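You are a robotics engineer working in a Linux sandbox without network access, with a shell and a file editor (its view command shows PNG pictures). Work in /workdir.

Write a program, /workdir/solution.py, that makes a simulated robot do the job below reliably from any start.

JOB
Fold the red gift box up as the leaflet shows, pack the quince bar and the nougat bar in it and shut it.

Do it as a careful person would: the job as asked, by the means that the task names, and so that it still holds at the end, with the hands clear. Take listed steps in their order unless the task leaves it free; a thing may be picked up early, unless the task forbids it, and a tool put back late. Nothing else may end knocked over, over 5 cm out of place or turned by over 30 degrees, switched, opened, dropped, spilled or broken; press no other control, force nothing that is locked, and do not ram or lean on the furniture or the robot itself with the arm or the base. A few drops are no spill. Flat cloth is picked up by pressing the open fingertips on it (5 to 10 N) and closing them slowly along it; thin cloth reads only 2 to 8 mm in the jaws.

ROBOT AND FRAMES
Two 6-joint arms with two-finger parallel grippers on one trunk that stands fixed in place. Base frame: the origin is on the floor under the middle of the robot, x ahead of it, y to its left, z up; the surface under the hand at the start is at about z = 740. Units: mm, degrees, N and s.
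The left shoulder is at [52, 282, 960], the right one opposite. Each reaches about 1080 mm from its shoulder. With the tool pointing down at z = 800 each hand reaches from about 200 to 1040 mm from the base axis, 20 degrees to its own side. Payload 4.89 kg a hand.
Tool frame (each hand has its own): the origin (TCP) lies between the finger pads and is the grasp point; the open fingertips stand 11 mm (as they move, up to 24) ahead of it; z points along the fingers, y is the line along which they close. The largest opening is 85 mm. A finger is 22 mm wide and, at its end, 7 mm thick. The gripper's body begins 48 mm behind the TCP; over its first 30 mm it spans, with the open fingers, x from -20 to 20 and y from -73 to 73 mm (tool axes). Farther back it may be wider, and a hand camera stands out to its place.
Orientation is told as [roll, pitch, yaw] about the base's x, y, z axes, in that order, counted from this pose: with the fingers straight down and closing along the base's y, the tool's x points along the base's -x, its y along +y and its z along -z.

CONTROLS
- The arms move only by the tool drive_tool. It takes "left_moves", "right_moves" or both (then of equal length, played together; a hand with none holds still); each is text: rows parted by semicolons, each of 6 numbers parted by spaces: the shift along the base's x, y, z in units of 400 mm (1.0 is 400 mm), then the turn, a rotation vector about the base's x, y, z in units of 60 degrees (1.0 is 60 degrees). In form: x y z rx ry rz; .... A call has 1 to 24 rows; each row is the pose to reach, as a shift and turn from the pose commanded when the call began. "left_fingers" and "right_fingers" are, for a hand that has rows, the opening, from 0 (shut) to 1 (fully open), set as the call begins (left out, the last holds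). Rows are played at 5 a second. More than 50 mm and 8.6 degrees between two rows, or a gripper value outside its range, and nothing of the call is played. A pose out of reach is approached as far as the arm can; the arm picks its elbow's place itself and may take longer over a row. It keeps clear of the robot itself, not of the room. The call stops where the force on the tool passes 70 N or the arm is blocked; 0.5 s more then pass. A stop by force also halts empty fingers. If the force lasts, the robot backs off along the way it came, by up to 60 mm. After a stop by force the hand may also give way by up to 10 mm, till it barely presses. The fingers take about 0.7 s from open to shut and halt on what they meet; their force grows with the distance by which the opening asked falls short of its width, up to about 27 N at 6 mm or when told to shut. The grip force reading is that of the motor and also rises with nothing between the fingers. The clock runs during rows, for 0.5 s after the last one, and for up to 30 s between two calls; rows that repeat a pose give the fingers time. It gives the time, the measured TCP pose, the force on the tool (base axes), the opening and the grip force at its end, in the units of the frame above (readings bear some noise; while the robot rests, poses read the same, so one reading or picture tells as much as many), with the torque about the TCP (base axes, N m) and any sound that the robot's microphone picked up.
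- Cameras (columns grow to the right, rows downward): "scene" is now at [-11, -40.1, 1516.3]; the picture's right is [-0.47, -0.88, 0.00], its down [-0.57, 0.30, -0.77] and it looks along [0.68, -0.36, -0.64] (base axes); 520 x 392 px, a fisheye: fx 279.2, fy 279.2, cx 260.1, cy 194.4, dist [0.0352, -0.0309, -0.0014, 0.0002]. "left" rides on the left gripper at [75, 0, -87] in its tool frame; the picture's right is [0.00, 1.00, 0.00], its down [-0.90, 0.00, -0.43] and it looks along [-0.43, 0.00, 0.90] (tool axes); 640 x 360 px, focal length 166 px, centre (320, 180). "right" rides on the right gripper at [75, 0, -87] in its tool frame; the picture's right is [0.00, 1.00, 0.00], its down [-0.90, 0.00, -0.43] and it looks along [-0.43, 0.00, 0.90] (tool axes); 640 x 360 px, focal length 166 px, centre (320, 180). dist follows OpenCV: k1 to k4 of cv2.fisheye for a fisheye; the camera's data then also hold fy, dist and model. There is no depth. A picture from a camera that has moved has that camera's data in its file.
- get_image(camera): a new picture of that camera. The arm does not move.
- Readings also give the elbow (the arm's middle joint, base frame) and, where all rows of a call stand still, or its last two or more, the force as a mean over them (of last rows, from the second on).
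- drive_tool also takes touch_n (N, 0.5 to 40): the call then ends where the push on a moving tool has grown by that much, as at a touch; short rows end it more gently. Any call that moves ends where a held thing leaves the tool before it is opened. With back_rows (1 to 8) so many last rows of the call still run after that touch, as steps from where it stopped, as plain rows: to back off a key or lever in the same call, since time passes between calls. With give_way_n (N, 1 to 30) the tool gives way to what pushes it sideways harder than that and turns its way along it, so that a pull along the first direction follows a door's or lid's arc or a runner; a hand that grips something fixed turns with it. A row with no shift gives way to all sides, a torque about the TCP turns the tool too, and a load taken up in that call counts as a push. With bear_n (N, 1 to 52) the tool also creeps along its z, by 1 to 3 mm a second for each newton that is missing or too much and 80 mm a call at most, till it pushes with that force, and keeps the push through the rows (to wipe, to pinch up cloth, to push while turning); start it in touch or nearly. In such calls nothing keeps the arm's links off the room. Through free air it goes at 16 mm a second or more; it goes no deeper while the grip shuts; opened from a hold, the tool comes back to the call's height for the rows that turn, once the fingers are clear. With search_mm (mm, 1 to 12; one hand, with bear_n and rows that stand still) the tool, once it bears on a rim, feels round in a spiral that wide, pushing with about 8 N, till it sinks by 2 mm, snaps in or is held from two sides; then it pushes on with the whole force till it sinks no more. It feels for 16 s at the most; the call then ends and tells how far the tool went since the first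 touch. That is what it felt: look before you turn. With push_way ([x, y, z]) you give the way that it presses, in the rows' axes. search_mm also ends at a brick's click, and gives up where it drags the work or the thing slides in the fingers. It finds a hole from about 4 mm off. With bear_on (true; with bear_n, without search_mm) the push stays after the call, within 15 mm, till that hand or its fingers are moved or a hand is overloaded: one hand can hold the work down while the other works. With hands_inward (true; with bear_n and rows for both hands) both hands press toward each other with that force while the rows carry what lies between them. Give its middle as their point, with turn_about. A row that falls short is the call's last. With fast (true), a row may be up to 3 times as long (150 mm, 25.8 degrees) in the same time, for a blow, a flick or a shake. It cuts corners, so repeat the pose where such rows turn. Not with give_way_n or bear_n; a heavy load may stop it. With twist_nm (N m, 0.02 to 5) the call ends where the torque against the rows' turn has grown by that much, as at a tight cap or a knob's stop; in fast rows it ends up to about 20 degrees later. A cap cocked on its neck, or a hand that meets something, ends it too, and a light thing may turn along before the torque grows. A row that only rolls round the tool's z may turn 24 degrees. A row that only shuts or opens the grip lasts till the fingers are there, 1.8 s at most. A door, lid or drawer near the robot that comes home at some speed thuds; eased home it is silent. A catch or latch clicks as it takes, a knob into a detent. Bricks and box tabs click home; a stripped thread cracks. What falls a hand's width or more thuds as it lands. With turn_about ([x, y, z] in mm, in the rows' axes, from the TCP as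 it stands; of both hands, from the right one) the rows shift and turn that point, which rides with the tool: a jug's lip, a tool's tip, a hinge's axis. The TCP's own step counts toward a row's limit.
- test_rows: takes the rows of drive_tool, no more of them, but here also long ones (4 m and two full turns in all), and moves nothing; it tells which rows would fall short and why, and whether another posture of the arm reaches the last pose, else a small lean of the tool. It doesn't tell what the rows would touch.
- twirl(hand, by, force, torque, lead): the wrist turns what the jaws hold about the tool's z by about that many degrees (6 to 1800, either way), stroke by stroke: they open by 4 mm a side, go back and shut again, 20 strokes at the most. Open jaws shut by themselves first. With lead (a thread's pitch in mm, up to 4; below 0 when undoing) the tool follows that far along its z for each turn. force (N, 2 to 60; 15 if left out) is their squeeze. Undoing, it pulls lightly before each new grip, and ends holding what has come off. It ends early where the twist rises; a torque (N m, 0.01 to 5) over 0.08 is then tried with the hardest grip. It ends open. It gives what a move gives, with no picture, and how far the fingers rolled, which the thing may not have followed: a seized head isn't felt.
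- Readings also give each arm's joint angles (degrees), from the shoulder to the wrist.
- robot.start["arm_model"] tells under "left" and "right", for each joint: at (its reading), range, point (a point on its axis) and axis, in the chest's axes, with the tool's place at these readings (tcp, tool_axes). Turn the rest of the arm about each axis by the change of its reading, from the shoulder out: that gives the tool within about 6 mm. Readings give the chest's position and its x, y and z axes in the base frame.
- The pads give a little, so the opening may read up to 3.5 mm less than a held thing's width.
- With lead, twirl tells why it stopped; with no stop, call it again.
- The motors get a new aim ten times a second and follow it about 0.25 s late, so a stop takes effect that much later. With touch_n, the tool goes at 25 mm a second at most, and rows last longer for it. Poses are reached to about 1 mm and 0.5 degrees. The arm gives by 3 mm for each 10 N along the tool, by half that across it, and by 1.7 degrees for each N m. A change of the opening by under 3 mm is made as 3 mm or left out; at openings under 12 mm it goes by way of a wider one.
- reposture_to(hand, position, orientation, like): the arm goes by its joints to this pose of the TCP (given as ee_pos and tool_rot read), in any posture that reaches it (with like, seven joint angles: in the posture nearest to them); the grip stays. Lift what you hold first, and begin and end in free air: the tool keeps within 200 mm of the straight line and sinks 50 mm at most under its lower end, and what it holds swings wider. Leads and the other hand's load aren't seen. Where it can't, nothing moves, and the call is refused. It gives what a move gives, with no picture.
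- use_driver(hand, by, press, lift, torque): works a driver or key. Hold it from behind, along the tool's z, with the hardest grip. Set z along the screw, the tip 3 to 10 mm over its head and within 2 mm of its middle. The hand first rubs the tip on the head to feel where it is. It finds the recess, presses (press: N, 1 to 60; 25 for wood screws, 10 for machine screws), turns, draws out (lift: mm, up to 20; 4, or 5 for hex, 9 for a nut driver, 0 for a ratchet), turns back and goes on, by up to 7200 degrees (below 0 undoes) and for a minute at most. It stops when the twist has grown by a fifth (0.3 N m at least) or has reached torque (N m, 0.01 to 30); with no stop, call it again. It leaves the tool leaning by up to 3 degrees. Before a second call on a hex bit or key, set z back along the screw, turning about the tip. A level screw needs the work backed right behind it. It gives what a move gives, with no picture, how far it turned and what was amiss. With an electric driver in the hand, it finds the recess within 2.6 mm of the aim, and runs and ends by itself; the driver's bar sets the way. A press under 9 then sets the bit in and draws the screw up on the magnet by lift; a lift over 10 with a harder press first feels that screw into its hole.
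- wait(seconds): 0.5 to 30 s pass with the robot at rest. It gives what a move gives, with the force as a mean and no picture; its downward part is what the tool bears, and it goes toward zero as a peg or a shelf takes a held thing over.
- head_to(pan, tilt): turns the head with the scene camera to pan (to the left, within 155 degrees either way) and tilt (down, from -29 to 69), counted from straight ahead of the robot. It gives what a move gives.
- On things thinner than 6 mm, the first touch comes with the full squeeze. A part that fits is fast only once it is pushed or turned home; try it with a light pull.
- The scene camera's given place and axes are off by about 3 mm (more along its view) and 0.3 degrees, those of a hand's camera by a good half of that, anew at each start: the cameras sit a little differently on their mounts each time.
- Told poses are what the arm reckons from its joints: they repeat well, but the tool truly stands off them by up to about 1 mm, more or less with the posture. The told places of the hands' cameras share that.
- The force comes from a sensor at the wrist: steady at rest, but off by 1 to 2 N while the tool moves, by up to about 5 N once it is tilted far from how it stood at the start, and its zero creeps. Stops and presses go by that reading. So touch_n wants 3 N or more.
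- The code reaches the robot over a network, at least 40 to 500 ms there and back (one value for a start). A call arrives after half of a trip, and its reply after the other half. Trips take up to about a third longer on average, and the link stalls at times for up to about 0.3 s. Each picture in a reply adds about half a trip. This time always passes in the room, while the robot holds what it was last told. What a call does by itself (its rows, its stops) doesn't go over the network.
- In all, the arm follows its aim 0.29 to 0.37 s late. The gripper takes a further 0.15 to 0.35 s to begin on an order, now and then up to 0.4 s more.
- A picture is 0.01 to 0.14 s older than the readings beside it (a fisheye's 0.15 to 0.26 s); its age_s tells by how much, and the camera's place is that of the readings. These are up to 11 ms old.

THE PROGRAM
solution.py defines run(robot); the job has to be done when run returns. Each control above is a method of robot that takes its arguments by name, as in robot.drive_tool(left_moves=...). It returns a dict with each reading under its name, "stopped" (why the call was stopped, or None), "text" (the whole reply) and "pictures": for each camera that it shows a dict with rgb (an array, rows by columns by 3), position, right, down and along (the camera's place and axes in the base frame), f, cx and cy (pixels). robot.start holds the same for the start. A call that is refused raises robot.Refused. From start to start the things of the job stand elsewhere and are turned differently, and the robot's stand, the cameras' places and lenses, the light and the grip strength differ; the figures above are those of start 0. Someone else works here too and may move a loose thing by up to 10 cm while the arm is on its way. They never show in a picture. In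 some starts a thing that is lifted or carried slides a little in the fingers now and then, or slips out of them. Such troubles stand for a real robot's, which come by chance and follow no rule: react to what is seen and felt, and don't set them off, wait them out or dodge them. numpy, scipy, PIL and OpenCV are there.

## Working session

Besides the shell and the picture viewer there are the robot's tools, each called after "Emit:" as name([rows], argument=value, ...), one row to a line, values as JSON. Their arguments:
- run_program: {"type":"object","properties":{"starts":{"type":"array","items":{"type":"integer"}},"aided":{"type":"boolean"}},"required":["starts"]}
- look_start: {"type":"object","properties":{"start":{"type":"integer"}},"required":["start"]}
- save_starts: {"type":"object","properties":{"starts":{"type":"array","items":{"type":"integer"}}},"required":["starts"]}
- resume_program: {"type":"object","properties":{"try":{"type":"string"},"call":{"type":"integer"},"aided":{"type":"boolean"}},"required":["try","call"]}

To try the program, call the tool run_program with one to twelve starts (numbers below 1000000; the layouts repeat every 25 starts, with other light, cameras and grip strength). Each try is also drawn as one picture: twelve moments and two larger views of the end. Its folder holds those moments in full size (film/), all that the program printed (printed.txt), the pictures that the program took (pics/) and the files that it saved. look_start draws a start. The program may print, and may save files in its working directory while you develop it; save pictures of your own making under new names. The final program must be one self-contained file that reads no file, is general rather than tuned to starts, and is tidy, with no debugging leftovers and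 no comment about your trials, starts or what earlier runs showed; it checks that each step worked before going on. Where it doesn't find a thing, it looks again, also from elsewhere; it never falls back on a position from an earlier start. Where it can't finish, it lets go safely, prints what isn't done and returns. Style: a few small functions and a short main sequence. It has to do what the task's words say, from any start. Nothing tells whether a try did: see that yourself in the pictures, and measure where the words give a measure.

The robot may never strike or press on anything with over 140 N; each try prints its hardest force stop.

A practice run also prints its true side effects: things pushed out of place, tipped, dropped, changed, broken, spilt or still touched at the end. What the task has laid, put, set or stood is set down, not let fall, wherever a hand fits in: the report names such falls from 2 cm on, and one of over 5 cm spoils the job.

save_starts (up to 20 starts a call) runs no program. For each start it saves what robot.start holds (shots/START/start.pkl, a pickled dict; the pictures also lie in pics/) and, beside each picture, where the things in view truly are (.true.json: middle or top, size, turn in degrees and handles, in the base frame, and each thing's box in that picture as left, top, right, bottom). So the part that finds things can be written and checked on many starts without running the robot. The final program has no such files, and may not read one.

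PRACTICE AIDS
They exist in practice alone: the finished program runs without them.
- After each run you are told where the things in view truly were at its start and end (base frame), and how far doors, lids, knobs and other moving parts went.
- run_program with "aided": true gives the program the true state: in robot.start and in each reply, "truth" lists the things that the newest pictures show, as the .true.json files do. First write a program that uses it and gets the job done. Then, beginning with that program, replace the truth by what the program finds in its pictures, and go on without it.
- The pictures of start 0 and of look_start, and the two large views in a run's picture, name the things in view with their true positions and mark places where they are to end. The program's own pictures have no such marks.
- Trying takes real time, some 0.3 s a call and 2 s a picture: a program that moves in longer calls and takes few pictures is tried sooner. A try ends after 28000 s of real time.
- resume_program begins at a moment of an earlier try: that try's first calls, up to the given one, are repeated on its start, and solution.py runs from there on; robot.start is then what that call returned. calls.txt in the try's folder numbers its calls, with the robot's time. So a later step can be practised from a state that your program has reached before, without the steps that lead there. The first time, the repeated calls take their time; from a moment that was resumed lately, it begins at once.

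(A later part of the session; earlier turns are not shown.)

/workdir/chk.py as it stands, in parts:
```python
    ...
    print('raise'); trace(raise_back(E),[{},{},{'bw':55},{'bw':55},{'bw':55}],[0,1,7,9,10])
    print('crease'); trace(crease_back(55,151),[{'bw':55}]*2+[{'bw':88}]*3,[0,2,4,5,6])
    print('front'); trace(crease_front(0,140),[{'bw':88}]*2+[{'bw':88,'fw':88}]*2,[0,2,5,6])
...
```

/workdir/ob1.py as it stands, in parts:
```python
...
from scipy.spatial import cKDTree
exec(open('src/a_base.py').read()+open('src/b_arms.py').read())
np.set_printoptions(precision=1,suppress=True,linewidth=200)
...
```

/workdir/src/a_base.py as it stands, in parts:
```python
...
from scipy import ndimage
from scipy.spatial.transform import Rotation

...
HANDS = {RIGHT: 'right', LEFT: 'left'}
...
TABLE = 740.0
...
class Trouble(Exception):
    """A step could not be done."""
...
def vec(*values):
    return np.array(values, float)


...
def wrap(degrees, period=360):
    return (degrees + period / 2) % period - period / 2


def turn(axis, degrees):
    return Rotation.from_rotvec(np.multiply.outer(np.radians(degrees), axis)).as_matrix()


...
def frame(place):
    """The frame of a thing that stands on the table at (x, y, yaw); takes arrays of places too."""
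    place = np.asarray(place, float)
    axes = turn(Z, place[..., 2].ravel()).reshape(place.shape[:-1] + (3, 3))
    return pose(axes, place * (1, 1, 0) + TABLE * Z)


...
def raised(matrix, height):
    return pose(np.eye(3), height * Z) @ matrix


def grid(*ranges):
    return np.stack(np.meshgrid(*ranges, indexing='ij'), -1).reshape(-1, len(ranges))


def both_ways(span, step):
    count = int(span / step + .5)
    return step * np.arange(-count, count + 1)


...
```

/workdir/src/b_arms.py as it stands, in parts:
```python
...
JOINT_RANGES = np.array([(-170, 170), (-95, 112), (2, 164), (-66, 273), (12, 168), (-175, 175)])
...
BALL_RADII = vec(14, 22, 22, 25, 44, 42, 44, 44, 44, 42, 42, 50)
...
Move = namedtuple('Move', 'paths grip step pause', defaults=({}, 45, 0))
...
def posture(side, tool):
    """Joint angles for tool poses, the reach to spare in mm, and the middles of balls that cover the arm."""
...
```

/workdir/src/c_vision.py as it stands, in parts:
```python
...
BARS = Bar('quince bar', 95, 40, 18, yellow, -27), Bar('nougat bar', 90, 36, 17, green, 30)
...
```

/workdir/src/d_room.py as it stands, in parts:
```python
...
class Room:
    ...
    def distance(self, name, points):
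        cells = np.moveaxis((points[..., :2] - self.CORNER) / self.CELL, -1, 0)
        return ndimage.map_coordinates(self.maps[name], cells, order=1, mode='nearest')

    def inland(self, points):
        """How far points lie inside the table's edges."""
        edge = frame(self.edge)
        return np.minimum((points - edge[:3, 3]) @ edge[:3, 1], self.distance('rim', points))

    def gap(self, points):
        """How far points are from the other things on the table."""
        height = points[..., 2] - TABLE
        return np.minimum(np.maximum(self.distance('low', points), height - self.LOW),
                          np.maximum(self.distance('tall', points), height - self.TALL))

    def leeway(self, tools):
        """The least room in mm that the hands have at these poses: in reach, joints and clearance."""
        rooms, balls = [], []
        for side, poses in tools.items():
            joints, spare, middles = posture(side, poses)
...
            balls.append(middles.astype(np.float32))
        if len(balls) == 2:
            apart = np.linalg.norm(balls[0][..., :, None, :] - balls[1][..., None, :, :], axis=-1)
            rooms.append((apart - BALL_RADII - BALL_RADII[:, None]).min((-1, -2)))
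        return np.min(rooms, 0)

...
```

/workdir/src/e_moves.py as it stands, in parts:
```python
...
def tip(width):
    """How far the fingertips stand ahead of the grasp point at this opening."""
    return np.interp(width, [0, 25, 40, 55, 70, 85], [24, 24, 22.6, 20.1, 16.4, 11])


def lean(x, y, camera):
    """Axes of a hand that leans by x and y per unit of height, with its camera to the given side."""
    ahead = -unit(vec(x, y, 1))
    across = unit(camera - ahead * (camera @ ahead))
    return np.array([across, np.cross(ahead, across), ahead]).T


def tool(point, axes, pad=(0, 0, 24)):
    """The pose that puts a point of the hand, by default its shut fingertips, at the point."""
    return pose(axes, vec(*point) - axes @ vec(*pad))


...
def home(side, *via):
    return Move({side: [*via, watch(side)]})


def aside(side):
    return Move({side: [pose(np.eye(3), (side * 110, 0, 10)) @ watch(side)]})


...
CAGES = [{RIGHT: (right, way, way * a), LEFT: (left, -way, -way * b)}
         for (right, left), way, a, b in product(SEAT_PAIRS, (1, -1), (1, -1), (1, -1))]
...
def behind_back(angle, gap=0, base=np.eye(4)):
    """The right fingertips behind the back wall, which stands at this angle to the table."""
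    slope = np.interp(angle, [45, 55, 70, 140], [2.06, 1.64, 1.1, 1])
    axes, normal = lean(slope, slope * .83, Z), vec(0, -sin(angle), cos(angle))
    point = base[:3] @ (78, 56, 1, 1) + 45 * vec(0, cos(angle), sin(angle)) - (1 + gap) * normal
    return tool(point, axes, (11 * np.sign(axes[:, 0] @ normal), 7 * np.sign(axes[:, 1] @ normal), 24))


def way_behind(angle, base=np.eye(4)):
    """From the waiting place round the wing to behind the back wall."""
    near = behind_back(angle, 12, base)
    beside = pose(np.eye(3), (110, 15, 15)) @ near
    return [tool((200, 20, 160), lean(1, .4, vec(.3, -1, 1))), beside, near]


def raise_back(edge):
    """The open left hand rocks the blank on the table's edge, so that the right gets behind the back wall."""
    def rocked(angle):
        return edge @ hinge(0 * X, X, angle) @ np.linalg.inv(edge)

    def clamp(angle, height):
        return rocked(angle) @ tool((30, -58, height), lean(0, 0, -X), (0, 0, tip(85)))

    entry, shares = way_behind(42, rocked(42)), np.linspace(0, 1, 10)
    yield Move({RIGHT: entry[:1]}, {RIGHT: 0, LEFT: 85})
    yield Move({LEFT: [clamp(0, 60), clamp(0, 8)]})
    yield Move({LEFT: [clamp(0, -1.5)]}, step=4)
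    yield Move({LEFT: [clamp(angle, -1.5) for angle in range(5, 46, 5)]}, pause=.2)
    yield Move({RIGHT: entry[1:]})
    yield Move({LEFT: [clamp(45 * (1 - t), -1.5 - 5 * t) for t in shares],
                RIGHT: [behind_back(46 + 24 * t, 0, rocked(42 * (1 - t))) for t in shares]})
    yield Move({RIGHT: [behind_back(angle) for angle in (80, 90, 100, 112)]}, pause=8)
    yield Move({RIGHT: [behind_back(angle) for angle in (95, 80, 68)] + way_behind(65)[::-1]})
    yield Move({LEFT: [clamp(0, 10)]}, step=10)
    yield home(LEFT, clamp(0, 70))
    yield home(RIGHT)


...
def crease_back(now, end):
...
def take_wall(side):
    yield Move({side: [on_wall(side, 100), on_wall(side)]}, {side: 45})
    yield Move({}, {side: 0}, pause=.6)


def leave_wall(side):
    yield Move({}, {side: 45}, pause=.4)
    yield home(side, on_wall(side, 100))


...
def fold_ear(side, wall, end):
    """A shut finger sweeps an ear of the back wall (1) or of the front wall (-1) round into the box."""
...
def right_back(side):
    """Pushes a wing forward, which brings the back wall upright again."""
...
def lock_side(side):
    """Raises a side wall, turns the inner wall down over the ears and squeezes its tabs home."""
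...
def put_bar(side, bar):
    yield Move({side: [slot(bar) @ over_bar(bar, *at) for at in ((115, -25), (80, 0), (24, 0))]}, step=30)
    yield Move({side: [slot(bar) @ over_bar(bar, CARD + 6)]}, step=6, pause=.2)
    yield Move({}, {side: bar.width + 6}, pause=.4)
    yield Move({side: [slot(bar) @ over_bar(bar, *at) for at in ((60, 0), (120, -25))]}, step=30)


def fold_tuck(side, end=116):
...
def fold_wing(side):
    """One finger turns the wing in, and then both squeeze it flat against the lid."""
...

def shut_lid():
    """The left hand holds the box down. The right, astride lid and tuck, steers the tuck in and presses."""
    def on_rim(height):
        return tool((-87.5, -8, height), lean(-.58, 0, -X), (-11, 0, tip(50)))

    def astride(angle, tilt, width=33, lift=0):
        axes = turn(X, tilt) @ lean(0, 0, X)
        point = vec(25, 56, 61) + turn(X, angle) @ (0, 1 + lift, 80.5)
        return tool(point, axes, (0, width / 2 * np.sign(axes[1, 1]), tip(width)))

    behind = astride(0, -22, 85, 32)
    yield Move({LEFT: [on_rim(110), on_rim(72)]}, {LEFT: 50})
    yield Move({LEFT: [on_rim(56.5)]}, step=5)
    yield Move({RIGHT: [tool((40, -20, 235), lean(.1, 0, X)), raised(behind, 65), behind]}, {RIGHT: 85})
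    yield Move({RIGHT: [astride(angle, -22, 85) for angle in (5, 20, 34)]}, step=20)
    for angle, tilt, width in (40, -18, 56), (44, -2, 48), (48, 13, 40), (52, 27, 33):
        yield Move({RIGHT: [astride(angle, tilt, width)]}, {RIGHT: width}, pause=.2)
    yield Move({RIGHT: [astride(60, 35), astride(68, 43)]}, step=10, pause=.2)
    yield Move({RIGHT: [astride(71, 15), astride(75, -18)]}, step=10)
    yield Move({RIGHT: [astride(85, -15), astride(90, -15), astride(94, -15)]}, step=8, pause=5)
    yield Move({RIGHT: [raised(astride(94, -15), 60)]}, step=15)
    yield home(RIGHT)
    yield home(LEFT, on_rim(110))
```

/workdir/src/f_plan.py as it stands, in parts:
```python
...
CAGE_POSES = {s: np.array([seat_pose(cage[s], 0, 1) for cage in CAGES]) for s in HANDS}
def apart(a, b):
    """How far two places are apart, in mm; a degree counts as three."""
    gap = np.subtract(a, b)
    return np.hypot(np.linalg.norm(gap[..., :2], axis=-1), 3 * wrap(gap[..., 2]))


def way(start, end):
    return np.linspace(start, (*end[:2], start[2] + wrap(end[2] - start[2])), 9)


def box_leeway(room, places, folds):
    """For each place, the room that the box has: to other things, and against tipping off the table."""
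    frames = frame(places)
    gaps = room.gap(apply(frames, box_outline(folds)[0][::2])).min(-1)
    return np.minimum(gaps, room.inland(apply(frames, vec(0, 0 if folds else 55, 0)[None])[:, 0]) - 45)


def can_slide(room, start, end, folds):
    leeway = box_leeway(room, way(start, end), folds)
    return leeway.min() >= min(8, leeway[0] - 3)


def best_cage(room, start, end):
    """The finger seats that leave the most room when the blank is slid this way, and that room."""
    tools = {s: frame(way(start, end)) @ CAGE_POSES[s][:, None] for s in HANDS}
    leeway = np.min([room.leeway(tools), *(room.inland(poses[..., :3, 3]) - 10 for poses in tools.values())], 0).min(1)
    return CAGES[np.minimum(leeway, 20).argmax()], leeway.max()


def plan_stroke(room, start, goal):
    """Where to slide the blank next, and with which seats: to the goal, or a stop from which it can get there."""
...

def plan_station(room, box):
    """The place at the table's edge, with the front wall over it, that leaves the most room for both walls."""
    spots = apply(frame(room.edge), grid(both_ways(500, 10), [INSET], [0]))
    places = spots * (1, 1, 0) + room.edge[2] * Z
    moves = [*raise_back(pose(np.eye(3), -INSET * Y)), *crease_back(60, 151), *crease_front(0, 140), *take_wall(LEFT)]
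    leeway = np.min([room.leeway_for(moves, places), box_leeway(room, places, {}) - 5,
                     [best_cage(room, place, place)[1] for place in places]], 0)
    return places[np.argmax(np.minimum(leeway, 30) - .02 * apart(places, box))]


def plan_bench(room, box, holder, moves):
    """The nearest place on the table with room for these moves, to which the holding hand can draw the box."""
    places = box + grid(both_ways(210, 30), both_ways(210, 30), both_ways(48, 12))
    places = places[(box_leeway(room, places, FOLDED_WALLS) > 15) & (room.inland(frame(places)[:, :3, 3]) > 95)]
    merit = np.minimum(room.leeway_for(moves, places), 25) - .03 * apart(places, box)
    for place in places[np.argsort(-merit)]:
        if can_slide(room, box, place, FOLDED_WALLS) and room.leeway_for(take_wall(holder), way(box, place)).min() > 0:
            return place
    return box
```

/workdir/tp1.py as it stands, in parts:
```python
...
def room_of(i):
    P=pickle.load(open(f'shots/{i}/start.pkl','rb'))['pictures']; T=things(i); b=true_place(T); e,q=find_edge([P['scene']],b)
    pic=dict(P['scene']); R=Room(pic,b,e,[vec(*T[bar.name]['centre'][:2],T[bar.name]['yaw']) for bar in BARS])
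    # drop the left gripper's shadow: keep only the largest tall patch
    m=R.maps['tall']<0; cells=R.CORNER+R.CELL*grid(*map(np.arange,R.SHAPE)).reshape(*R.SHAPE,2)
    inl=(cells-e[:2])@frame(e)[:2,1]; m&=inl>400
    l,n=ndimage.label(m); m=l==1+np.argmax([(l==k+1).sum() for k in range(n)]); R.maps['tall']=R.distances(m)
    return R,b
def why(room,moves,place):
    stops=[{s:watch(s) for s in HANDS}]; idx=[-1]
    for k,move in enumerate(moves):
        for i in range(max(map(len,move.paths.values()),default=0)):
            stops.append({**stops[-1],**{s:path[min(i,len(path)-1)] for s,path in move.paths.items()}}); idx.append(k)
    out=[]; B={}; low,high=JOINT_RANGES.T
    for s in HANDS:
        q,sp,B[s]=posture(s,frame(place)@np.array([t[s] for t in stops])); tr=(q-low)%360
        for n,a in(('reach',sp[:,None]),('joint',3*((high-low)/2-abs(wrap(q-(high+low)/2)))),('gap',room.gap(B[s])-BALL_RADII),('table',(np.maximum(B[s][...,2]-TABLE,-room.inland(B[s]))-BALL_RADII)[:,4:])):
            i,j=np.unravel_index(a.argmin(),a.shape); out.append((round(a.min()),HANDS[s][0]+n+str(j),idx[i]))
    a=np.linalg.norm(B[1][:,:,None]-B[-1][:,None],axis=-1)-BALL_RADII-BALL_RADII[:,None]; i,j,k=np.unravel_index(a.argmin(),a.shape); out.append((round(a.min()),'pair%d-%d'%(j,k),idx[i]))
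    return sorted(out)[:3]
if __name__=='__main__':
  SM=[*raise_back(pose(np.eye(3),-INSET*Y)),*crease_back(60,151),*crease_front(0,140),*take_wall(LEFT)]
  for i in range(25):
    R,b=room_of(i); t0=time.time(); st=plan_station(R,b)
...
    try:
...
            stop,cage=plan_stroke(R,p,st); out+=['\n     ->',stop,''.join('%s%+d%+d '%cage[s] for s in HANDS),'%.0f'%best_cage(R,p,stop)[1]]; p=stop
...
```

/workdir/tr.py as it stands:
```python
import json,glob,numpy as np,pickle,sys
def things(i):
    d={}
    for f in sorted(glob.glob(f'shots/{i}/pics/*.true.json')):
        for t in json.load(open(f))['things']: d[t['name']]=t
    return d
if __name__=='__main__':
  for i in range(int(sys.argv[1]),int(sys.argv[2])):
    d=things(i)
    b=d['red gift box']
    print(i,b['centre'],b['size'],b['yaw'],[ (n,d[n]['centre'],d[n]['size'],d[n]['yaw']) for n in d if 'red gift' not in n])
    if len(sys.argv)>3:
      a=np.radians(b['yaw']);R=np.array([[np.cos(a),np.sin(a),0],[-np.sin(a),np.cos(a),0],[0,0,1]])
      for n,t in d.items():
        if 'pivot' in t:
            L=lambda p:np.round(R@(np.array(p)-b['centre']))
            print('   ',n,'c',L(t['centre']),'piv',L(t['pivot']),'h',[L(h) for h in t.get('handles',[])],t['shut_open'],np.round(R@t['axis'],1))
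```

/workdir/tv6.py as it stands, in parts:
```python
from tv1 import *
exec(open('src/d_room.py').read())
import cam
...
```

```bash
cd /workdir && python3 - <<'E'
s=open('src/e_moves.py').read()
s=s.replace("[45, 65, 85, 140], [2.06, 1.45, 1.35, 1])","[45, 55, 70, 140], [2.06, 1.64, 1.1, 1])").replace("(74, 56, 1, 1)","(78, 56, 1, 1)")
s=s.replace("(80, 90, 100, 110)]}, pause=4)","(80, 90, 100, 112)]}, pause=8)").replace("(95, 80, 65)] + way_behind(60)","(95, 80, 68)] + way_behind(65)")
open('src/e_moves.py','w').write(s)
s=open('src/d_room.py').read()
a=s.index("    def leeway(self"); b=s.index("        if len(balls) == 2")
s=s[:a]+'''    def leeway(self, tools):
        """The least room in mm that the hands have at these poses: in reach, joints and clearance."""
        rooms, balls = [], []
        for side, poses in tools.items():
            joints, spare, middles = posture(side, poses)
            travel = np.ptp(JOINT_RANGES, axis=1) / 2 - np.abs(wrap(joints - JOINT_RANGES.mean(1)))
            over_table = np.maximum(middles[..., 2] - TABLE, -self.inland(middles) - 100 * (self.distance('rim', middles) < 70))
            rooms += [spare, 3 * travel.min(-1), (self.gap(middles) - BALL_RADII).min(-1),
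                      (over_table - BALL_RADII)[..., 4:].min(-1)]
            balls.append(middles.astype(np.float32))
'''+s[b:]
s=s.replace("            over_table = np.maximum(middles[..., 2] - TABLE, -self.inland(middles) - 100 * (self.distance('rim', middles) < 70))\n","            over_table = np.maximum(middles[..., 2] - TABLE, -self.inland(middles))\n")
open('src/d_room.py','w').write(s)
s=open('src/f_plan.py').read()
s=s.replace("crease_back(55, 151)","crease_back(60, 151)")
open('src/f_plan.py','w').write(s)
s=open('tp1.py').read()
s=s.replace("3*np.minimum(tr,high-low-tr)","3*((high-low)/2-abs(wrap(q-(high+low)/2)))").replace("(B[s][...,2]-TABLE-BALL_RADII)[:,4:]","(np.maximum(B[s][...,2]-TABLE,-room.inland(B[s]))-BALL_RADII)[:,4:]").replace("crease_back(55","crease_back(60")
s=s[:s.index("    print(i,b,'st'")]+'''    out=[i,b,'st',st,why(R,SM,st)[:2],'blank',box_leeway(R,st[None],{})]; p=b; t0=time.time()
    try:
        for k in range(5):
            stop,cage=plan_stroke(R,p,st); out+=['\\n     ->',stop,''.join('%s%+d%+d '%cage[s] for s in HANDS),'%.0f'%best_cage(R,p,stop)[1]]; p=stop
            if stop is st: break
    except Trouble as e: out.append(e)
    print(*out,round(time.time()-t0,1))
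'''
open('tp1.py','w').write(s)
E
python3 tp1.py
```

```text
0 [ 759.   97. -157.] st [ 680.  184. -135.] [(30, 'rgap7', 13), (30, 'rjoint4', 4)] blank [70.] 
     -> [ 714.  137. -147.] wing+1+1 front-1-1  58 
     -> [ 680.  184. -135.] wing+1+1 wing-1-1  26 0.0
1 [731. 124. -25.] st [ 732.  292. -135.] [(36, 'lreach0', 11), (37, 'rgap8', 14)] blank [70.] 
     -> [720. 101. -50.] front-1-1 wing+1+1  7 
     -> [725. 194. -98.] front+1+1 wing-1-1  53 
     -> [ 732.  292. -135.] wing+1+1 wing-1-1  23 2.5
2 [ 707.   56. -102.] st [ 694.  189. -135.] [(30, 'rgap7', 13), (30, 'rjoint4', 4)] blank [70.] 
     -> [ 694.  189. -135.] wing+1+1 wing-1-1  69 0.0
3 [ 691.   93. -160.] st [ 696.  189. -135.] [(30, 'rgap7', 13), (30, 'rjoint4', 4)] blank [70.] 
     -> [ 696.  189. -135.] wing+1+1 wing-1-1  25 0.0
4 [ 801.  239. -172.] st [ 734.  300. -134.] [(16, 'rgap7', 13), (36, 'lreach0', 11)] blank [70.] 
     -> [ 766.  265. -154.] wing+1+1 front-1+1  24 
     -> [ 734.  300. -134.] wing+1+1 wing-1-1  13 0.0
5 [775. 216. -46.] st [664. 109. -90.] [(-2, 'rreach0', 13), (3, 'rgap0', 13)] blank [5.] 
     -> [666. 161. -80.] front+1+1 wing-1-1  6 
     -> [602. 173. -85.] wing+1+1 wing-1-1  32 
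     -> [664. 109. -90.] wing+1+1 wing-1-1  29 2.4
6 [681. -30. -64.] st [ 649.   68. -135.] [(27, 'rgap4', 13), (27, 'rjoint4', 4)] blank [70.] 
     -> [ 649.   68. -135.] wing+1+1 wing-1-1  55 0.0
7 [ 769.  100. -149.] st [ 730.  149. -135.] [(25, 'rgap4', 13), (27, 'rjoint4', 4)] blank [70.] 
     -> [ 733.  122. -142.] wing+1+1 front-1-1  9 
     -> [ 730.  149. -135.] wing+1+1 wing-1-1  7 0.1
8 [692.  79. -53.] st [ 686.  246. -135.] [(20, 'rgap7', 13), (38, 'ltable0', 3)] blank [29.] 
     -> [698. 168. -95.] front+1+1 wing-1-1  28 
     -> [ 686.  246. -135.] wing+1+1 wing-1-1  48 0.0
9 [820. 145. -12.] st [ 704.  264. -135.] [(19, 'rgap7', 13), (38, 'ltable0', 3)] blank [28.] 
     -> [758. 173. -25.] front-1-1 lid+1+1  5 
     -> [757. 170. -29.] front-1-1 wing+1+1  9 
     -> [752. 152. -32.] front-1-1 wing+1+1  9 
     -> [750. 149. -36.] front-1-1 wing+1+1  6 
     -> [713. 221. -98.] front+1+1 lid-1-1  7 8.2
10 [ 775.  -39. -139.] st [ 727.  148. -135.] [(27, 'rgap4', 13), (27, 'rjoint4', 4)] blank [61.] 
     -> [ 732.   80. -131.] wing+1+1 front-1-1  7 
     -> [ 727.  148. -135.] wing+1+1 wing-1-1  6 0.4
11 [ 703.  223. -128.] st [ 728.  358. -135.] [(23, 'rgap7', 14), (30, 'lreach0', 11)] blank [62.] 
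     -> [ 728.  358. -135.] wing+1+1 wing-1-1  32 0.0
12 [ 773.   22. -134.] st [ 728.  151. -135.] [(27, 'rgap4', 13), (27, 'rjoint4', 4)] blank [59.] 
     -> [ 732.  104. -138.] wing+1+1 front-1-1  10 
     -> [ 728.  151. -135.] wing+1+1 wing-1-1  5 0.3
13 [ 764.   14. -177.] st [ 735.  232. -135.] [(35, 'rgap7', 14), (35, 'rjoint4', 4)] blank [64.] 
     -> [ 705.  102. -168.] wing-1+1 wing+1+1  10 
     -> [ 735.  232. -135.] wing+1+1 wing-1-1  17 0.5
14 [780. 149.  63.] st [ 648.  219. -135.] [(23, 'rgap7', 13), (25, 'ljoint2', 20)] blank [70.] 
     -> [754. 155. 128.] wing-1-1 front+1+1  18 
     -> [696. 198. 179.] wing-1-1 wing+1+1  9 
     -> [ 648.  219. -135.] wing+1+1 wing-1-1  61 2.3
15 [ 726.  197. -105.] st [ 683.  248. -135.] [(31, 'rgap7', 14), (38, 'ltable0', 3)] blank [70.] 
     -> [ 683.  248. -135.] wing+1+1 wing-1-1  42 0.0
16 [664. 102. -21.] st [ 713.  282. -135.] [(34, 'rgap7', 14), (38, 'ltable0', 3)] blank [70.] 
     -> [640.  10. -34.] front-1-1 wing+1+1  23 
     -> [ 713.  282. -135.] wing+1+1 wing-1-1  10 2.4
17 [ 747.  171. -156.] st [ 716.  359. -135.] [(31, 'rgap7', 13), (37, 'rtable3', 13)] blank [59.] 
     -> [ 733.  275. -146.] wing+1+1 front-1-1  68 
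     -> [ 716.  359. -135.] wing+1+1 wing-1-1  40 0.0
18 [ 803.  122. -137.] st [ 737.  232. -135.] [(25, 'rgap7', 13), (35, 'rjoint4', 4)] blank [58.] 
     -> [ 757.  194. -137.] wing+1+1 front-1-1  9 
     -> [ 737.  232. -135.] wing+1+1 wing-1-1  10 0.2
19 [722. 109. 150.] st [ 721.  278. -135.] [(38, 'ltable0', 3), (39, 'rgap7', 14)] blank [70.] 
     -> [ 721.  278. -135.] wing+1+1 wing-1+1  42 0.0
20 [ 724.  121. -117.] st [ 741.  295. -135.] [(27, 'lreach0', 11), (33, 'rgap7', 14)] blank [70.] 
     -> [ 741.  295. -135.] wing+1+1 wing-1-1  47 0.0
21 [ 698.   91. -123.] st [ 652.  208. -135.] [(25, 'rgap7', 13), (28, 'ljoint2', 20)] blank [64.] 
     -> [ 652.  208. -135.] wing+1+1 wing-1-1  55 0.0
22 [ 790.   65. -139.] st [ 722.  210. -135.] [(28, 'rgap7', 13), (33, 'rjoint4', 4)] blank [63.] 
     -> [ 752.  149. -134.] wing+1+1 front-1-1  30 
     -> [ 722.  210. -135.] wing+1+1 wing-1-1  5 0.1
23 [ 743.  113. -158.] st [ 651.  210. -135.] [(25, 'rgap7', 13), (27, 'ljoint2', 20)] blank [63.] 
     -> [ 695.  155. -148.] wing+1+1 front-1-1  71 
     -> [ 651.  210. -135.] wing+1+1 wing-1-1  51 0.0
24 [778.  44. -23.] st [ 685.  175. -135.] [(27, 'rgap4', 13), (29, 'rjoint4', 4)] blank [70.] 
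     -> [730. 111. -83.] front+1-1 wing-1-1  19 
     -> [ 685.  175. -135.] wing+1+1 wing-1-1  12 0.0
```

```bash
cd /workdir && python3 - <<'E'
s=open('src/f_plan.py').read()
a=s.index("def best_cage"); b=s.index("def plan_station")
s=s[:a]+'''def cage_leeway(room, places):
    """For each pair of finger seats and each place of the blank, the room that the hands have."""
    tools = {s: frame(places) @ CAGE_POSES[s][:, None] for s in HANDS}
    return np.min([room.leeway(tools), *(room.inland(poses[..., :3, 3]) - 10 for poses in tools.values())], 0)


def plan_stroke(room, start, goal):
    """The first stop, and the finger seats for it, on the cheapest chain of straight slides to the goal."""
    random = np.random.default_rng(0)
    line = way(start, goal)
    stops = line[0] + random.random((700, 1)) * (line[-1] - line[0]) + random.normal(0, (60, 60, 10), (700, 3))
    stops = np.vstack([start, goal, stops[box_leeway(room, stops, {}) > 8][:300]])
    at_stops = cage_leeway(room, stops)
    leeway = np.max([np.minimum.outer(row, row) for row in at_stops], 0)
    lengths, seats = apart(stops[:, None], stops), {}
    for _ in range(1500):
        costs = np.where(leeway > 2, 1 + lengths / 300 + 8 / np.clip(leeway, 2, 25), 0)
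        following = dijkstra(costs, indices=1, return_predecessors=True)[1]
        if following[0] < 0:
            break
        i = 0
        while (i, following[i]) in seats:
            i = following[i]
        if i == 1:
            return stops[following[0]], seats[0, following[0]]
        j = following[i]
        along = cage_leeway(room, way(stops[i], stops[j])).min(1) if can_slide(room, stops[i], stops[j], {}) else 0 * X
        leeway[i, j] = leeway[j, i] = along.max()
        seats[i, j] = CAGES[np.minimum(along, 20).argmax()]
    raise Trouble('the hands cannot slide the blank to the edge of the table')


'''+s[b:]
s=s.replace("[best_cage(room, place, place)[1] for place in places]], 0)","cage_leeway(room, places).max(0)], 0)").replace("np.minimum(leeway, 30) - .02","np.minimum(leeway, 24) - .02")
open('src/f_plan.py','w').write(s)
s=open('src/a_base.py').read()
s=s.replace("from scipy.spatial.tr","from scipy.sparse.csgraph import dijkstra\nfrom scipy.spatial.tr")
open('src/a_base.py','w').write(s)
s=open('tp1.py').read()
s=s.replace("'%.0f'%best_cage(R,p,stop)[1]]","'%.0f'%cage_leeway(R,way(p,stop)).min(1).max()]").replace("if stop is st","if apart(stop,st)<1").replace("'\\n     ->'","'->'").replace("why(R,SM,st)[:2],'blank',box_leeway(R,st[None],{})]","why(R,SM,st)[0][0]]").replace("'%s%+d%+d '%cage[s]","cage[s][0][0]+'%+d'%(cage[s][1]*cage[s][2])")
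open('tp1.py','w').write(s)
E
python3 tp1.py
```

```text
0 [ 759.   97. -157.] st [ 680.  184. -135.] 30 -> [ 707.  159. -146.] w+1f+1 32 -> [ 680.  184. -135.] w+1w+1 42 0.3
1 [731. 124. -25.] st [ 647.  207. -135.] 25 -> [659.  15. -64.] f+1w+1 14 -> [ 647.  207. -135.] w+1w+1 39 0.4
2 [ 707.   56. -102.] st [ 645.  140. -135.] 26 -> [ 645.  140. -135.] w+1w+1 71 0.2
3 [ 691.   93. -160.] st [ 668.  161. -135.] 27 -> [ 668.  161. -135.] w+1w+1 25 0.2
4 [ 801.  239. -172.] st [ 734.  300. -134.] 16 -> [ 749.  279. -145.] w+1f-1 24 -> [ 734.  300. -134.] w+1w+1 32 0.3
5 [775. 216. -46.] st [664. 109. -90.] -2 the hands cannot slide the blank to the edge of the table 0.7
6 [681. -30. -64.] st [ 628.   47. -135.] 26 -> [ 628.   47. -135.] w+1w+1 55 0.2
7 [ 769.  100. -149.] st [ 730.  149. -135.] 25 -> [ 710.  114. -154.] w+1f+1 34 -> [ 730.  149. -135.] w+1w+1 18 0.3
8 [692.  79. -53.] st [ 686.  246. -135.] 20 -> [699. 176. -97.] f+1w+1 30 -> [ 686.  246. -135.] w+1w+1 51 0.3
9 [820. 145. -12.] st [ 704.  264. -135.] 19 -> [757. 159. -28.] f+1l+1 5 -> [749. 141. -41.] f+1w+1 3 -> [690. 240. -99.] f+1l+1 26 -> [ 704.  264. -135.] w+1w+1 30 0.7
10 [ 775.  -39. -139.] st [ 678.   98. -135.] 26 -> [ 701.   61. -140.] w+1f+1 23 -> [ 678.   98. -135.] w+1w+1 16 0.3
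11 [ 703.  223. -128.] st [ 728.  358. -135.] 23 -> [ 728.  358. -135.] w+1w+1 32 0.2
12 [ 773.   22. -134.] st [ 728.  151. -135.] 27 -> [ 708.  109. -145.] w+1f+1 9 -> [ 728.  151. -135.] w+1w+1 24 0.3
13 [ 764.   14. -177.] st [ 650.  147. -135.] 26 -> [ 675.   89. -162.] w-1w+1 17 -> [ 650.  147. -135.] w+1w+1 37 0.4
14 [780. 149.  63.] st [ 648.  219. -135.] 23 -> [792. 147. 148.] w+1f+1 25 -> [ 648.  219. -135.] w+1w-1 10 0.4
15 [ 726.  197. -105.] st [ 676.  241. -135.] 25 -> [ 676.  241. -135.] w+1w+1 42 0.2
16 [664. 102. -21.] st [ 649.  218. -135.] 24 -> [688.  73. -43.] f+1w+1 17 -> [666. 147. -91.] f-1w+1 34 -> [ 649.  218. -135.] w+1w+1 31 0.5
17 [ 747.  171. -156.] st [ 709.  352. -135.] 28 -> [ 732.  273. -144.] w+1f+1 63 -> [ 709.  352. -135.] w+1w+1 48 0.3
18 [ 803.  122. -137.] st [ 737.  232. -135.] 25 -> [ 723.  158. -142.] w+1f+1 24 -> [ 737.  232. -135.] w+1w+1 26 0.3
19 [722. 109. 150.] st [ 649.  208. -135.] 24 -> [ 649.  208. -135.] w+1w-1 36 0.2
20 [ 724.  121. -117.] st [ 734.  288. -135.] 24 -> [ 734.  288. -135.] w+1w+1 50 0.2
21 [ 698.   91. -123.] st [ 645.  201. -135.] 25 -> [ 645.  201. -135.] w+1w+1 55 0.2
22 [ 790.   65. -139.] st [ 701.  189. -135.] 27 -> [ 724.  154. -143.] w+1f+1 31 -> [ 701.  189. -135.] w+1w+1 26 0.3
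23 [ 743.  113. -158.] st [ 651.  210. -135.] 25 -> [ 714.  150. -148.] w+1f+1 71 -> [ 651.  210. -135.] w+1w+1 31 0.3
24 [778.  44. -23.] st [ 677.  168. -135.] 26 -> [ 702.  130. -105.] f-1w+1 19 -> [ 677.  168. -135.] w+1w+1 57 0.4
```

```bash
cd /workdir && python3 - <<'E'
s=open('src/f_plan.py').read()
s=s.replace("min(8, leeway[0] - 3)","min(8, leeway[0] - 3, leeway[-1] - 3)")
open('src/f_plan.py','w').write(s)
E
cat > tp2.py <<'E'
from tp1 import *
def side_moves(s): return [*take_wall(-s),*fold_ear(s,1,152),*fold_ear(s,-1,145),*right_back(s),*lock_side(s),*leave_wall(-s)]
PH={'R':side_moves(1),'L':side_moves(-1),'pack':[aside(-1),*put_bar(1,BARS[0]),*put_bar(1,BARS[1]),home(1),home(-1)],
 'tL':[*take_wall(1),*fold_tuck(-1),*fold_wing(-1),*leave_wall(1)],'wR':[*take_wall(-1),*fold_wing(1),*leave_wall(-1)],'lid':[*shut_lid()]}
ALL=sum(PH.values(),[])
if __name__=='__main__':
 for i in(2,4,5,6,7,8,9,11,17,18):
    R,b=room_of(i); st=plan_station(R,b); t0=time.time(); be=plan_bench(R,st,-1,ALL)
    print(i,st,be,round(time.time()-t0,1),*[k+str(why(R,m,be)[0]) for k,m in PH.items()])
E
python3 tp2.py
```

```text
2 [ 645.  140. -135.] [645.  80. -99.] 1.1 R(28, 'rgap2', 5) L(39, 'rgap3', 12) pack(89, 'rtable0', 2) tL(19, 'ljoint4', 2) wR(70, 'rjoint4', 2) lid(17, 'rreach0', 2)
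4 [ 734.  300. -134.] [ 734.  240. -122.] 1.0 R(-13, 'rgap2', 3) L(-60, 'lreach0', 2) pack(-48, 'rreach0', 4) tL(-128, 'lreach0', 2) wR(66, 'rgap3', 2) lid(-81, 'rreach0', 2)
5 [664. 109. -90.] [ 724.  109. -114.] 0.7 R(-13, 'rgap2', 2) L(-3, 'lreach0', 2) pack(63, 'rreach0', 1) tL(-61, 'lreach0', 2) wR(66, 'rgap3', 2) lid(-29, 'rreach0', 2)
6 [ 628.   47. -135.] [ 658.   17. -111.] 1.1 R(16, 'rgap2', 13) L(57, 'ltable0', 3) pack(89, 'rtable0', 2) tL(23, 'lreach0', 2) wR(66, 'rgap3', 2) lid(60, 'rreach0', 2)
7 [ 730.  149. -135.] [ 610.  -31. -123.] 1.0 R(-19, 'rgap0', 2) L(45, 'lreach0', 2) pack(79, 'rgap2', 5) tL(-11, 'lreach0', 2) wR(66, 'rgap3', 2) lid(79, 'rgap2', 10)
8 [ 686.  246. -135.] [ 716.  186. -111.] 0.9 R(13, 'rgap0', 12) L(16, 'lreach0', 2) pack(17, 'rreach0', 1) tL(-43, 'lreach0', 2) wR(66, 'rgap3', 2) lid(-67, 'rreach0', 2)
9 [ 704.  264. -135.] [ 734.  204. -111.] 0.9 R(16, 'rgap2', 13) L(-3, 'lreach0', 2) pack(-8, 'rreach0', 1) tL(-63, 'lreach0', 2) wR(66, 'rgap3', 2) lid(-92, 'rreach0', 2)
11 [ 728.  358. -135.] [638. 178. -87.] 1.2 R(4, 'rgap0', 6) L(39, 'rgap3', 12) pack(73, 'rgap2', 5) tL(17, 'ljoint4', 2) wR(69, 'rjoint4', 2) lid(-56, 'rreach0', 2)
17 [ 709.  352. -135.] [619. 142. -87.] 1.2 R(-15, 'rgap0', 5) L(39, 'rgap3', 12) pack(56, 'rgap2', 5) tL(9, 'ljoint4', 2) wR(23, 'rgap6', 2) lid(-20, 'rreach0', 2)
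18 [ 737.  232. -135.] [ 767.  172. -111.] 1.0 R(8, 'rgap0', 12) L(-32, 'lreach0', 2) pack(-8, 'rreach0', 1) tL(-91, 'lreach0', 2) wR(66, 'rgap3', 2) lid(-102, 'rreach0', 2)
```

```bash
cd /workdir && python3 - <<'E'
s=open('src/e_moves.py').read()
a=s.index("def shut_lid")
s=s[:a]+'''def shut_lid(side):
    """The other hand holds the box down. This one, astride lid and tuck, steers the tuck in and presses."""
    def on_rim(height):
        return tool((-side * 87.5, -8, height), lean(-side * .58, 0, -side * X), (-11, 0, tip(50)))

    def astride(angle, tilt, width=33, lift=0):
        axes = turn(X, tilt) @ lean(0, 0, side * X)
        point = vec(side * 25, 56, 61) + turn(X, angle) @ (0, 1 + lift, 80.5)
        return tool(point, axes, (0, width / 2 * np.sign(axes[1, 1]), tip(width)))

    behind = astride(0, -22, 85, 32)
    yield Move({-side: [on_rim(110), on_rim(72)]}, {-side: 50})
    yield Move({-side: [on_rim(56.5)]}, step=5)
    yield Move({side: [tool((side * 40, -20, 235), lean(side * .1, 0, side * X)), raised(behind, 65), behind]}, {side: 85})
    yield Move({side: [astride(angle, -22, 85) for angle in (5, 20, 34)]}, step=20)
    for angle, tilt, width in (40, -18, 56), (44, -2, 48), (48, 13, 40), (52, 27, 33):
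        yield Move({side: [astride(angle, tilt, width)]}, {side: width}, pause=.2)
    yield Move({side: [astride(60, 35), astride(68, 43)]}, step=10, pause=.2)
    yield Move({side: [astride(71, 15), astride(75, -18)]}, step=10)
    yield Move({side: [astride(85, -15), astride(90, -15), astride(94, -15)]}, step=8, pause=5)
    yield Move({side: [raised(astride(94, -15), 60)]}, step=15)
    yield home(side)
    yield home(-side, on_rim(110))

'''
open('src/e_moves.py','w').write(s)
s=open('src/f_plan.py').read()
s=s.replace("grid(both_ways(210, 30), both_ways(210, 30), both_ways(48, 12))","grid(both_ways(250, 25), both_ways(250, 25), both_ways(50, 10))")
open('src/f_plan.py','w').write(s)
E
cat > tp2.py <<'E'
from tp1 import *
def held(h,*m): return [*take_wall(h),*[x for k in m for x in k],*leave_wall(h),*take_wall(-h)]
def ears(s): return [*fold_ear(s,1,152),*fold_ear(s,-1,145)]
PH=[('eR',-1,held(-1,ears(1))),('L',1,held(1,ears(-1),right_back(-1),lock_side(-1))),('sR',-1,held(-1,lock_side(1))),
 ('pack',-1,[*take_wall(-1),*leave_wall(-1),aside(-1),*put_bar(1,BARS[0]),*put_bar(1,BARS[1])]),
 ('tR',-1,held(-1,fold_tuck(1),fold_wing(1))),('wL',1,held(1,fold_wing(-1))),('lidL',1,[*take_wall(1),*leave_wall(1),*shut_lid(-1)]),('lidR',1,[*take_wall(1),*leave_wall(1),*shut_lid(1)])]
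if __name__=='__main__':
 for i in(2,4,5,6,7,8,9,10,11,12,17,18):
    R,b=room_of(i); p=plan_station(R,b); t0=time.time(); out=[i,p]
    for k,h,m in PH:
        p=plan_bench(R,p,h,m); w=why(R,m,p)[0]; out+=['|',k,p,'%d%s'%w[:2]]
    print(*out,round(time.time()-t0,1))
E
python3 tp2.py
```

```text
2 [ 645.  140. -135.] | eR [ 695.  140. -135.] 29rgap4 | L [ 670.  115. -115.] 45lreach0 | sR [ 670.  115. -105.] 30rgap2 | pack [ 670.  115. -105.] 89rtable0 | tR [620. -60. -75.] 28rjoint4 | wL [620. -60. -75.] 30rgap0 | lidL [620. -60. -75.] 30rgap0 | lidR [620. -60. -75.] 30rgap0 8.3
4 [ 734.  300. -134.] | eR [ 759.  275. -104.] 24rreach0 | L [759. 275. -94.] 48lreach0 | sR [ 834.  150. -104.] 30rreach0 | pack [ 809.   75. -104.] 29rreach0 | tR [ 884.  150. -124.] -15rjoint5 | wL [859. 125. -84.] 28rgap8 | lidL [734. 175. -74.] 40lreach0 | lidR [634. 125. -24.] -62rreach0 7.8
5 [664. 109. -90.] | eR [ 714.  184. -120.] 28rgap2 | L [ 714.  159. -110.] 27lreach0 | sR [ 714.  159. -110.] 61rgap4 | pack [ 714.  159. -110.] 39rreach0 | tR [ 714.  159. -110.] -15rjoint5 | wL [ 714.  184. -100.] 62lreach0 | lidL [ 714.  184. -100.] 31lreach0 | lidR [ 714.  134. -140.] 36rreach0 8.2
6 [ 628.   47. -135.] | eR [ 653.   22. -135.] 29rgap4 | L [ 653.   22. -115.] 57lreach0 | sR [ 653.   22. -125.] 33rgap2 | pack [ 653.   22. -125.] 89rtable0 | tR [603. -28. -75.] 21rjoint4 | wL [603. -28. -75.] 57rgap3 | lidL [603. -28. -75.] 57rgap3 | lidR [603. -28. -75.] 57rgap3 7.2
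7 [ 730.  149. -135.] | eR [ 755.  124. -145.] 29rgap4 | L [ 730.   99. -105.] 41lreach0 | sR [ 730.   99. -125.] 45rgap2 | pack [ 730.   99. -125.] 52rreach0 | tR [ 730.   99. -125.] -15rjoint5 | wL [ 730.   99. -105.] 26lreach0 | lidL [730.  99. -75.] 24lreach0 | lidR [630.  -1. -25.] 23rreach0 6.4
8 [ 686.  246. -135.] | eR [ 711.  221. -125.] 29rgap4 | L [ 686.  196. -115.] 25lreach0 | sR [711. 196. -95.] 28rgap2 | pack [711. 196. -95.] 29rreach0 | tR [686. 196. -95.] -15rjoint5 | wL [686. 196. -95.] 57rgap3 | lidL [686. 196. -95.] 57rgap3 | lidR [ 761.  146. -145.] 2rreach0 7.3
9 [ 704.  264. -135.] | eR [ 754.  239. -125.] 30rgap4 | L [ 729.  214. -105.] 32lreach0 | sR [ 754.  214. -105.] 33rgap2 | pack [ 729.  164. -105.] 30rreach0 | tR [704. -36. -75.] 16rreach0 | wL [729. -36. -75.] 46lgap0 | lidL [704. -11. -65.] 32lreach0 | lidR [704. -86. -95.] 27rreach0 8.6
10 [ 678.   98. -135.] | eR [ 753.   98. -135.] 29rgap4 | L [ 728.   73. -105.] 43rgap3 | sR [728.  73. -95.] 25rgap2 | pack [728.  73. -95.] 89rtable0 | tR [ 728. -102.  -85.] 7rgap2 | wL [ 728. -102.  -85.] 43rgap0 | lidL [678. -77. -65.] 27lreach0 | lidR [653. -52. -65.] 27rreach0 7.7
11 [ 728.  358. -135.] | eR [ 728.  283. -135.] 29rgap4 | L [ 678.  233. -115.] 30lreach0 | sR [ 703.  258. -105.] 25rgap2 | pack [703. 208. -95.] 26rreach0 | tR [678. -42. -75.] 22lgap0 | wL [703. -42. -75.] 47lgap0 | lidL [678. -17. -75.] 30lreach0 | lidR [678. -92. -75.] 29rreach0 8.5
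12 [ 728.  151. -135.] | eR [ 778.  126. -135.] 30rgap4 | L [ 728.   76. -105.] 39rgap3 | sR [ 753.   76. -105.] 26rgap2 | pack [ 753.   76. -105.] 72rreach0 | tR [678. -49. -75.] 25rjoint4 | wL [678. -49. -75.] 31rgap0 | lidL [678. -24. -75.] 28lreach0 | lidR [628. -24. -45.] 26rgap0 8.1
17 [ 709.  352. -135.] | eR [ 709.  277. -135.] 29rgap4 | L [ 709.  277. -105.] 39lreach0 | sR [ 709.  277. -105.] 42rgap2 | pack [ 659.  227. -105.] 30rreach0 | tR [634. -23. -85.] -7rgap2 | wL [659. -23. -85.] 39rgap0 | lidL [659.   2. -85.] 35lreach0 | lidR [659. -23. -85.] 28rreach0 7.7
18 [ 737.  232. -135.] | eR [ 787.  207. -135.] 29rgap4 | L [787. 207. -95.] 34lreach0 | sR [787. 207. -95.] 27rreach0 | pack [762. 157. -85.] 31rreach0 | tR [762. 182. -95.] -15rjoint5 | wL [762. 182. -95.] 49lreach0 | lidL [737. 157. -75.] 33lreach0 | lidR [637.  57. -25.] -18rreach0 7.6
```

```bash
cd /workdir && python3 - <<'E'
s=open('tp2.py').read()
s=s.replace("('tR',-1,held(-1,fold_tuck(1),fold_wing(1))),('wL',1,held(1,fold_wing(-1))),('lidL',1,[*take_wall(1),*leave_wall(1),*shut_lid(-1)]),('lidR',1,[*take_wall(1),*leave_wall(1),*shut_lid(1)])]",
"('tL',1,held(1,fold_tuck(-1),fold_wing(-1))),('wR',-1,[*held(-1,fold_wing(1)),*leave_wall(1),*shut_lid(-1)])]")
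s=s.replace("for i in(2,4,5,6,7,8,9,10,11,12,17,18)","for i in range(25)").replace("out+=['|',k,p,'%d%s'%w[:2]]","out+=['|',k,p,'%d%s'%w[:2]] if w[0]<22 or k=='tL' else []")
open('tp2.py','w').write(s)
E
python3 tp2.py
```

```text
0 [ 680.  184. -135.] | tL [ 680.  134. -105.] 34lreach0 7.4
1 [ 647.  207. -135.] | tL [ 672.  182. -105.] 36lreach0 6.9
2 [ 645.  140. -135.] | tL [ 670.  115. -105.] 40ljoint4 7.2
3 [ 668.  161. -135.] | tL [ 693.  111. -105.] 25lreach0 7.2
4 [ 734.  300. -134.] | tL [784. 300. -84.] 25ljoint4 6.2
5 [664. 109. -90.] | tL [ 714.  184. -100.] 26lreach0 6.5
6 [ 628.   47. -135.] | tL [ 628.   -3. -115.] 26lreach0 6.2
7 [ 730.  149. -135.] | tL [ 530. -126. -125.] 28ljoint4 4.8
8 [ 686.  246. -135.] | tL [711. 196. -95.] 34ljoint4 6.2
9 [ 704.  264. -135.] | tL [704. 164. -95.] 26ljoint4 7.0
10 [ 678.   98. -135.] | tL [753.  98. -95.] 9ljoint4 | wR [703.  48. -85.] 15lreach0 6.7
11 [ 728.  358. -135.] | tL [703. 208. -95.] 36ljoint4 7.9
12 [ 728.  151. -135.] | tL [753. 101. -95.] 9ljoint4 8.0
13 [ 650.  147. -135.] | tL [ 675.   97. -105.] 35ljoint4 8.1
14 [ 648.  219. -135.] | tL [ 673.  169. -105.] 38lreach0 7.6
15 [ 676.  241. -135.] | tL [ 676.  191. -105.] 31lreach0 9.3
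16 [ 649.  218. -135.] | tL [ 674.  193. -105.] 34lreach0 7.7
17 [ 709.  352. -135.] | tL [ 659.  227. -105.] 41lreach0 7.7
18 [ 737.  232. -135.] | tL [762. 182. -95.] 11lreach0 | wR [ 712.  132. -145.] 20lreach0 7.0
19 [ 649.  208. -135.] | tL [ 674.  183. -105.] 31lreach0 8.2
20 [ 734.  288. -135.] | tL [709. 188. -95.] 32ljoint4 8.2
21 [ 645.  201. -135.] | tL [695. 176. -95.] 30ljoint4 6.9
22 [ 701.  189. -135.] | tL [751. 164. -95.] 23ljoint4 7.9
23 [ 651.  210. -135.] | tL [ 676.  160. -105.] 38lreach0 7.9
24 [ 677.  168. -135.] | tL [727. 168. -95.] 26ljoint4 8.1
```

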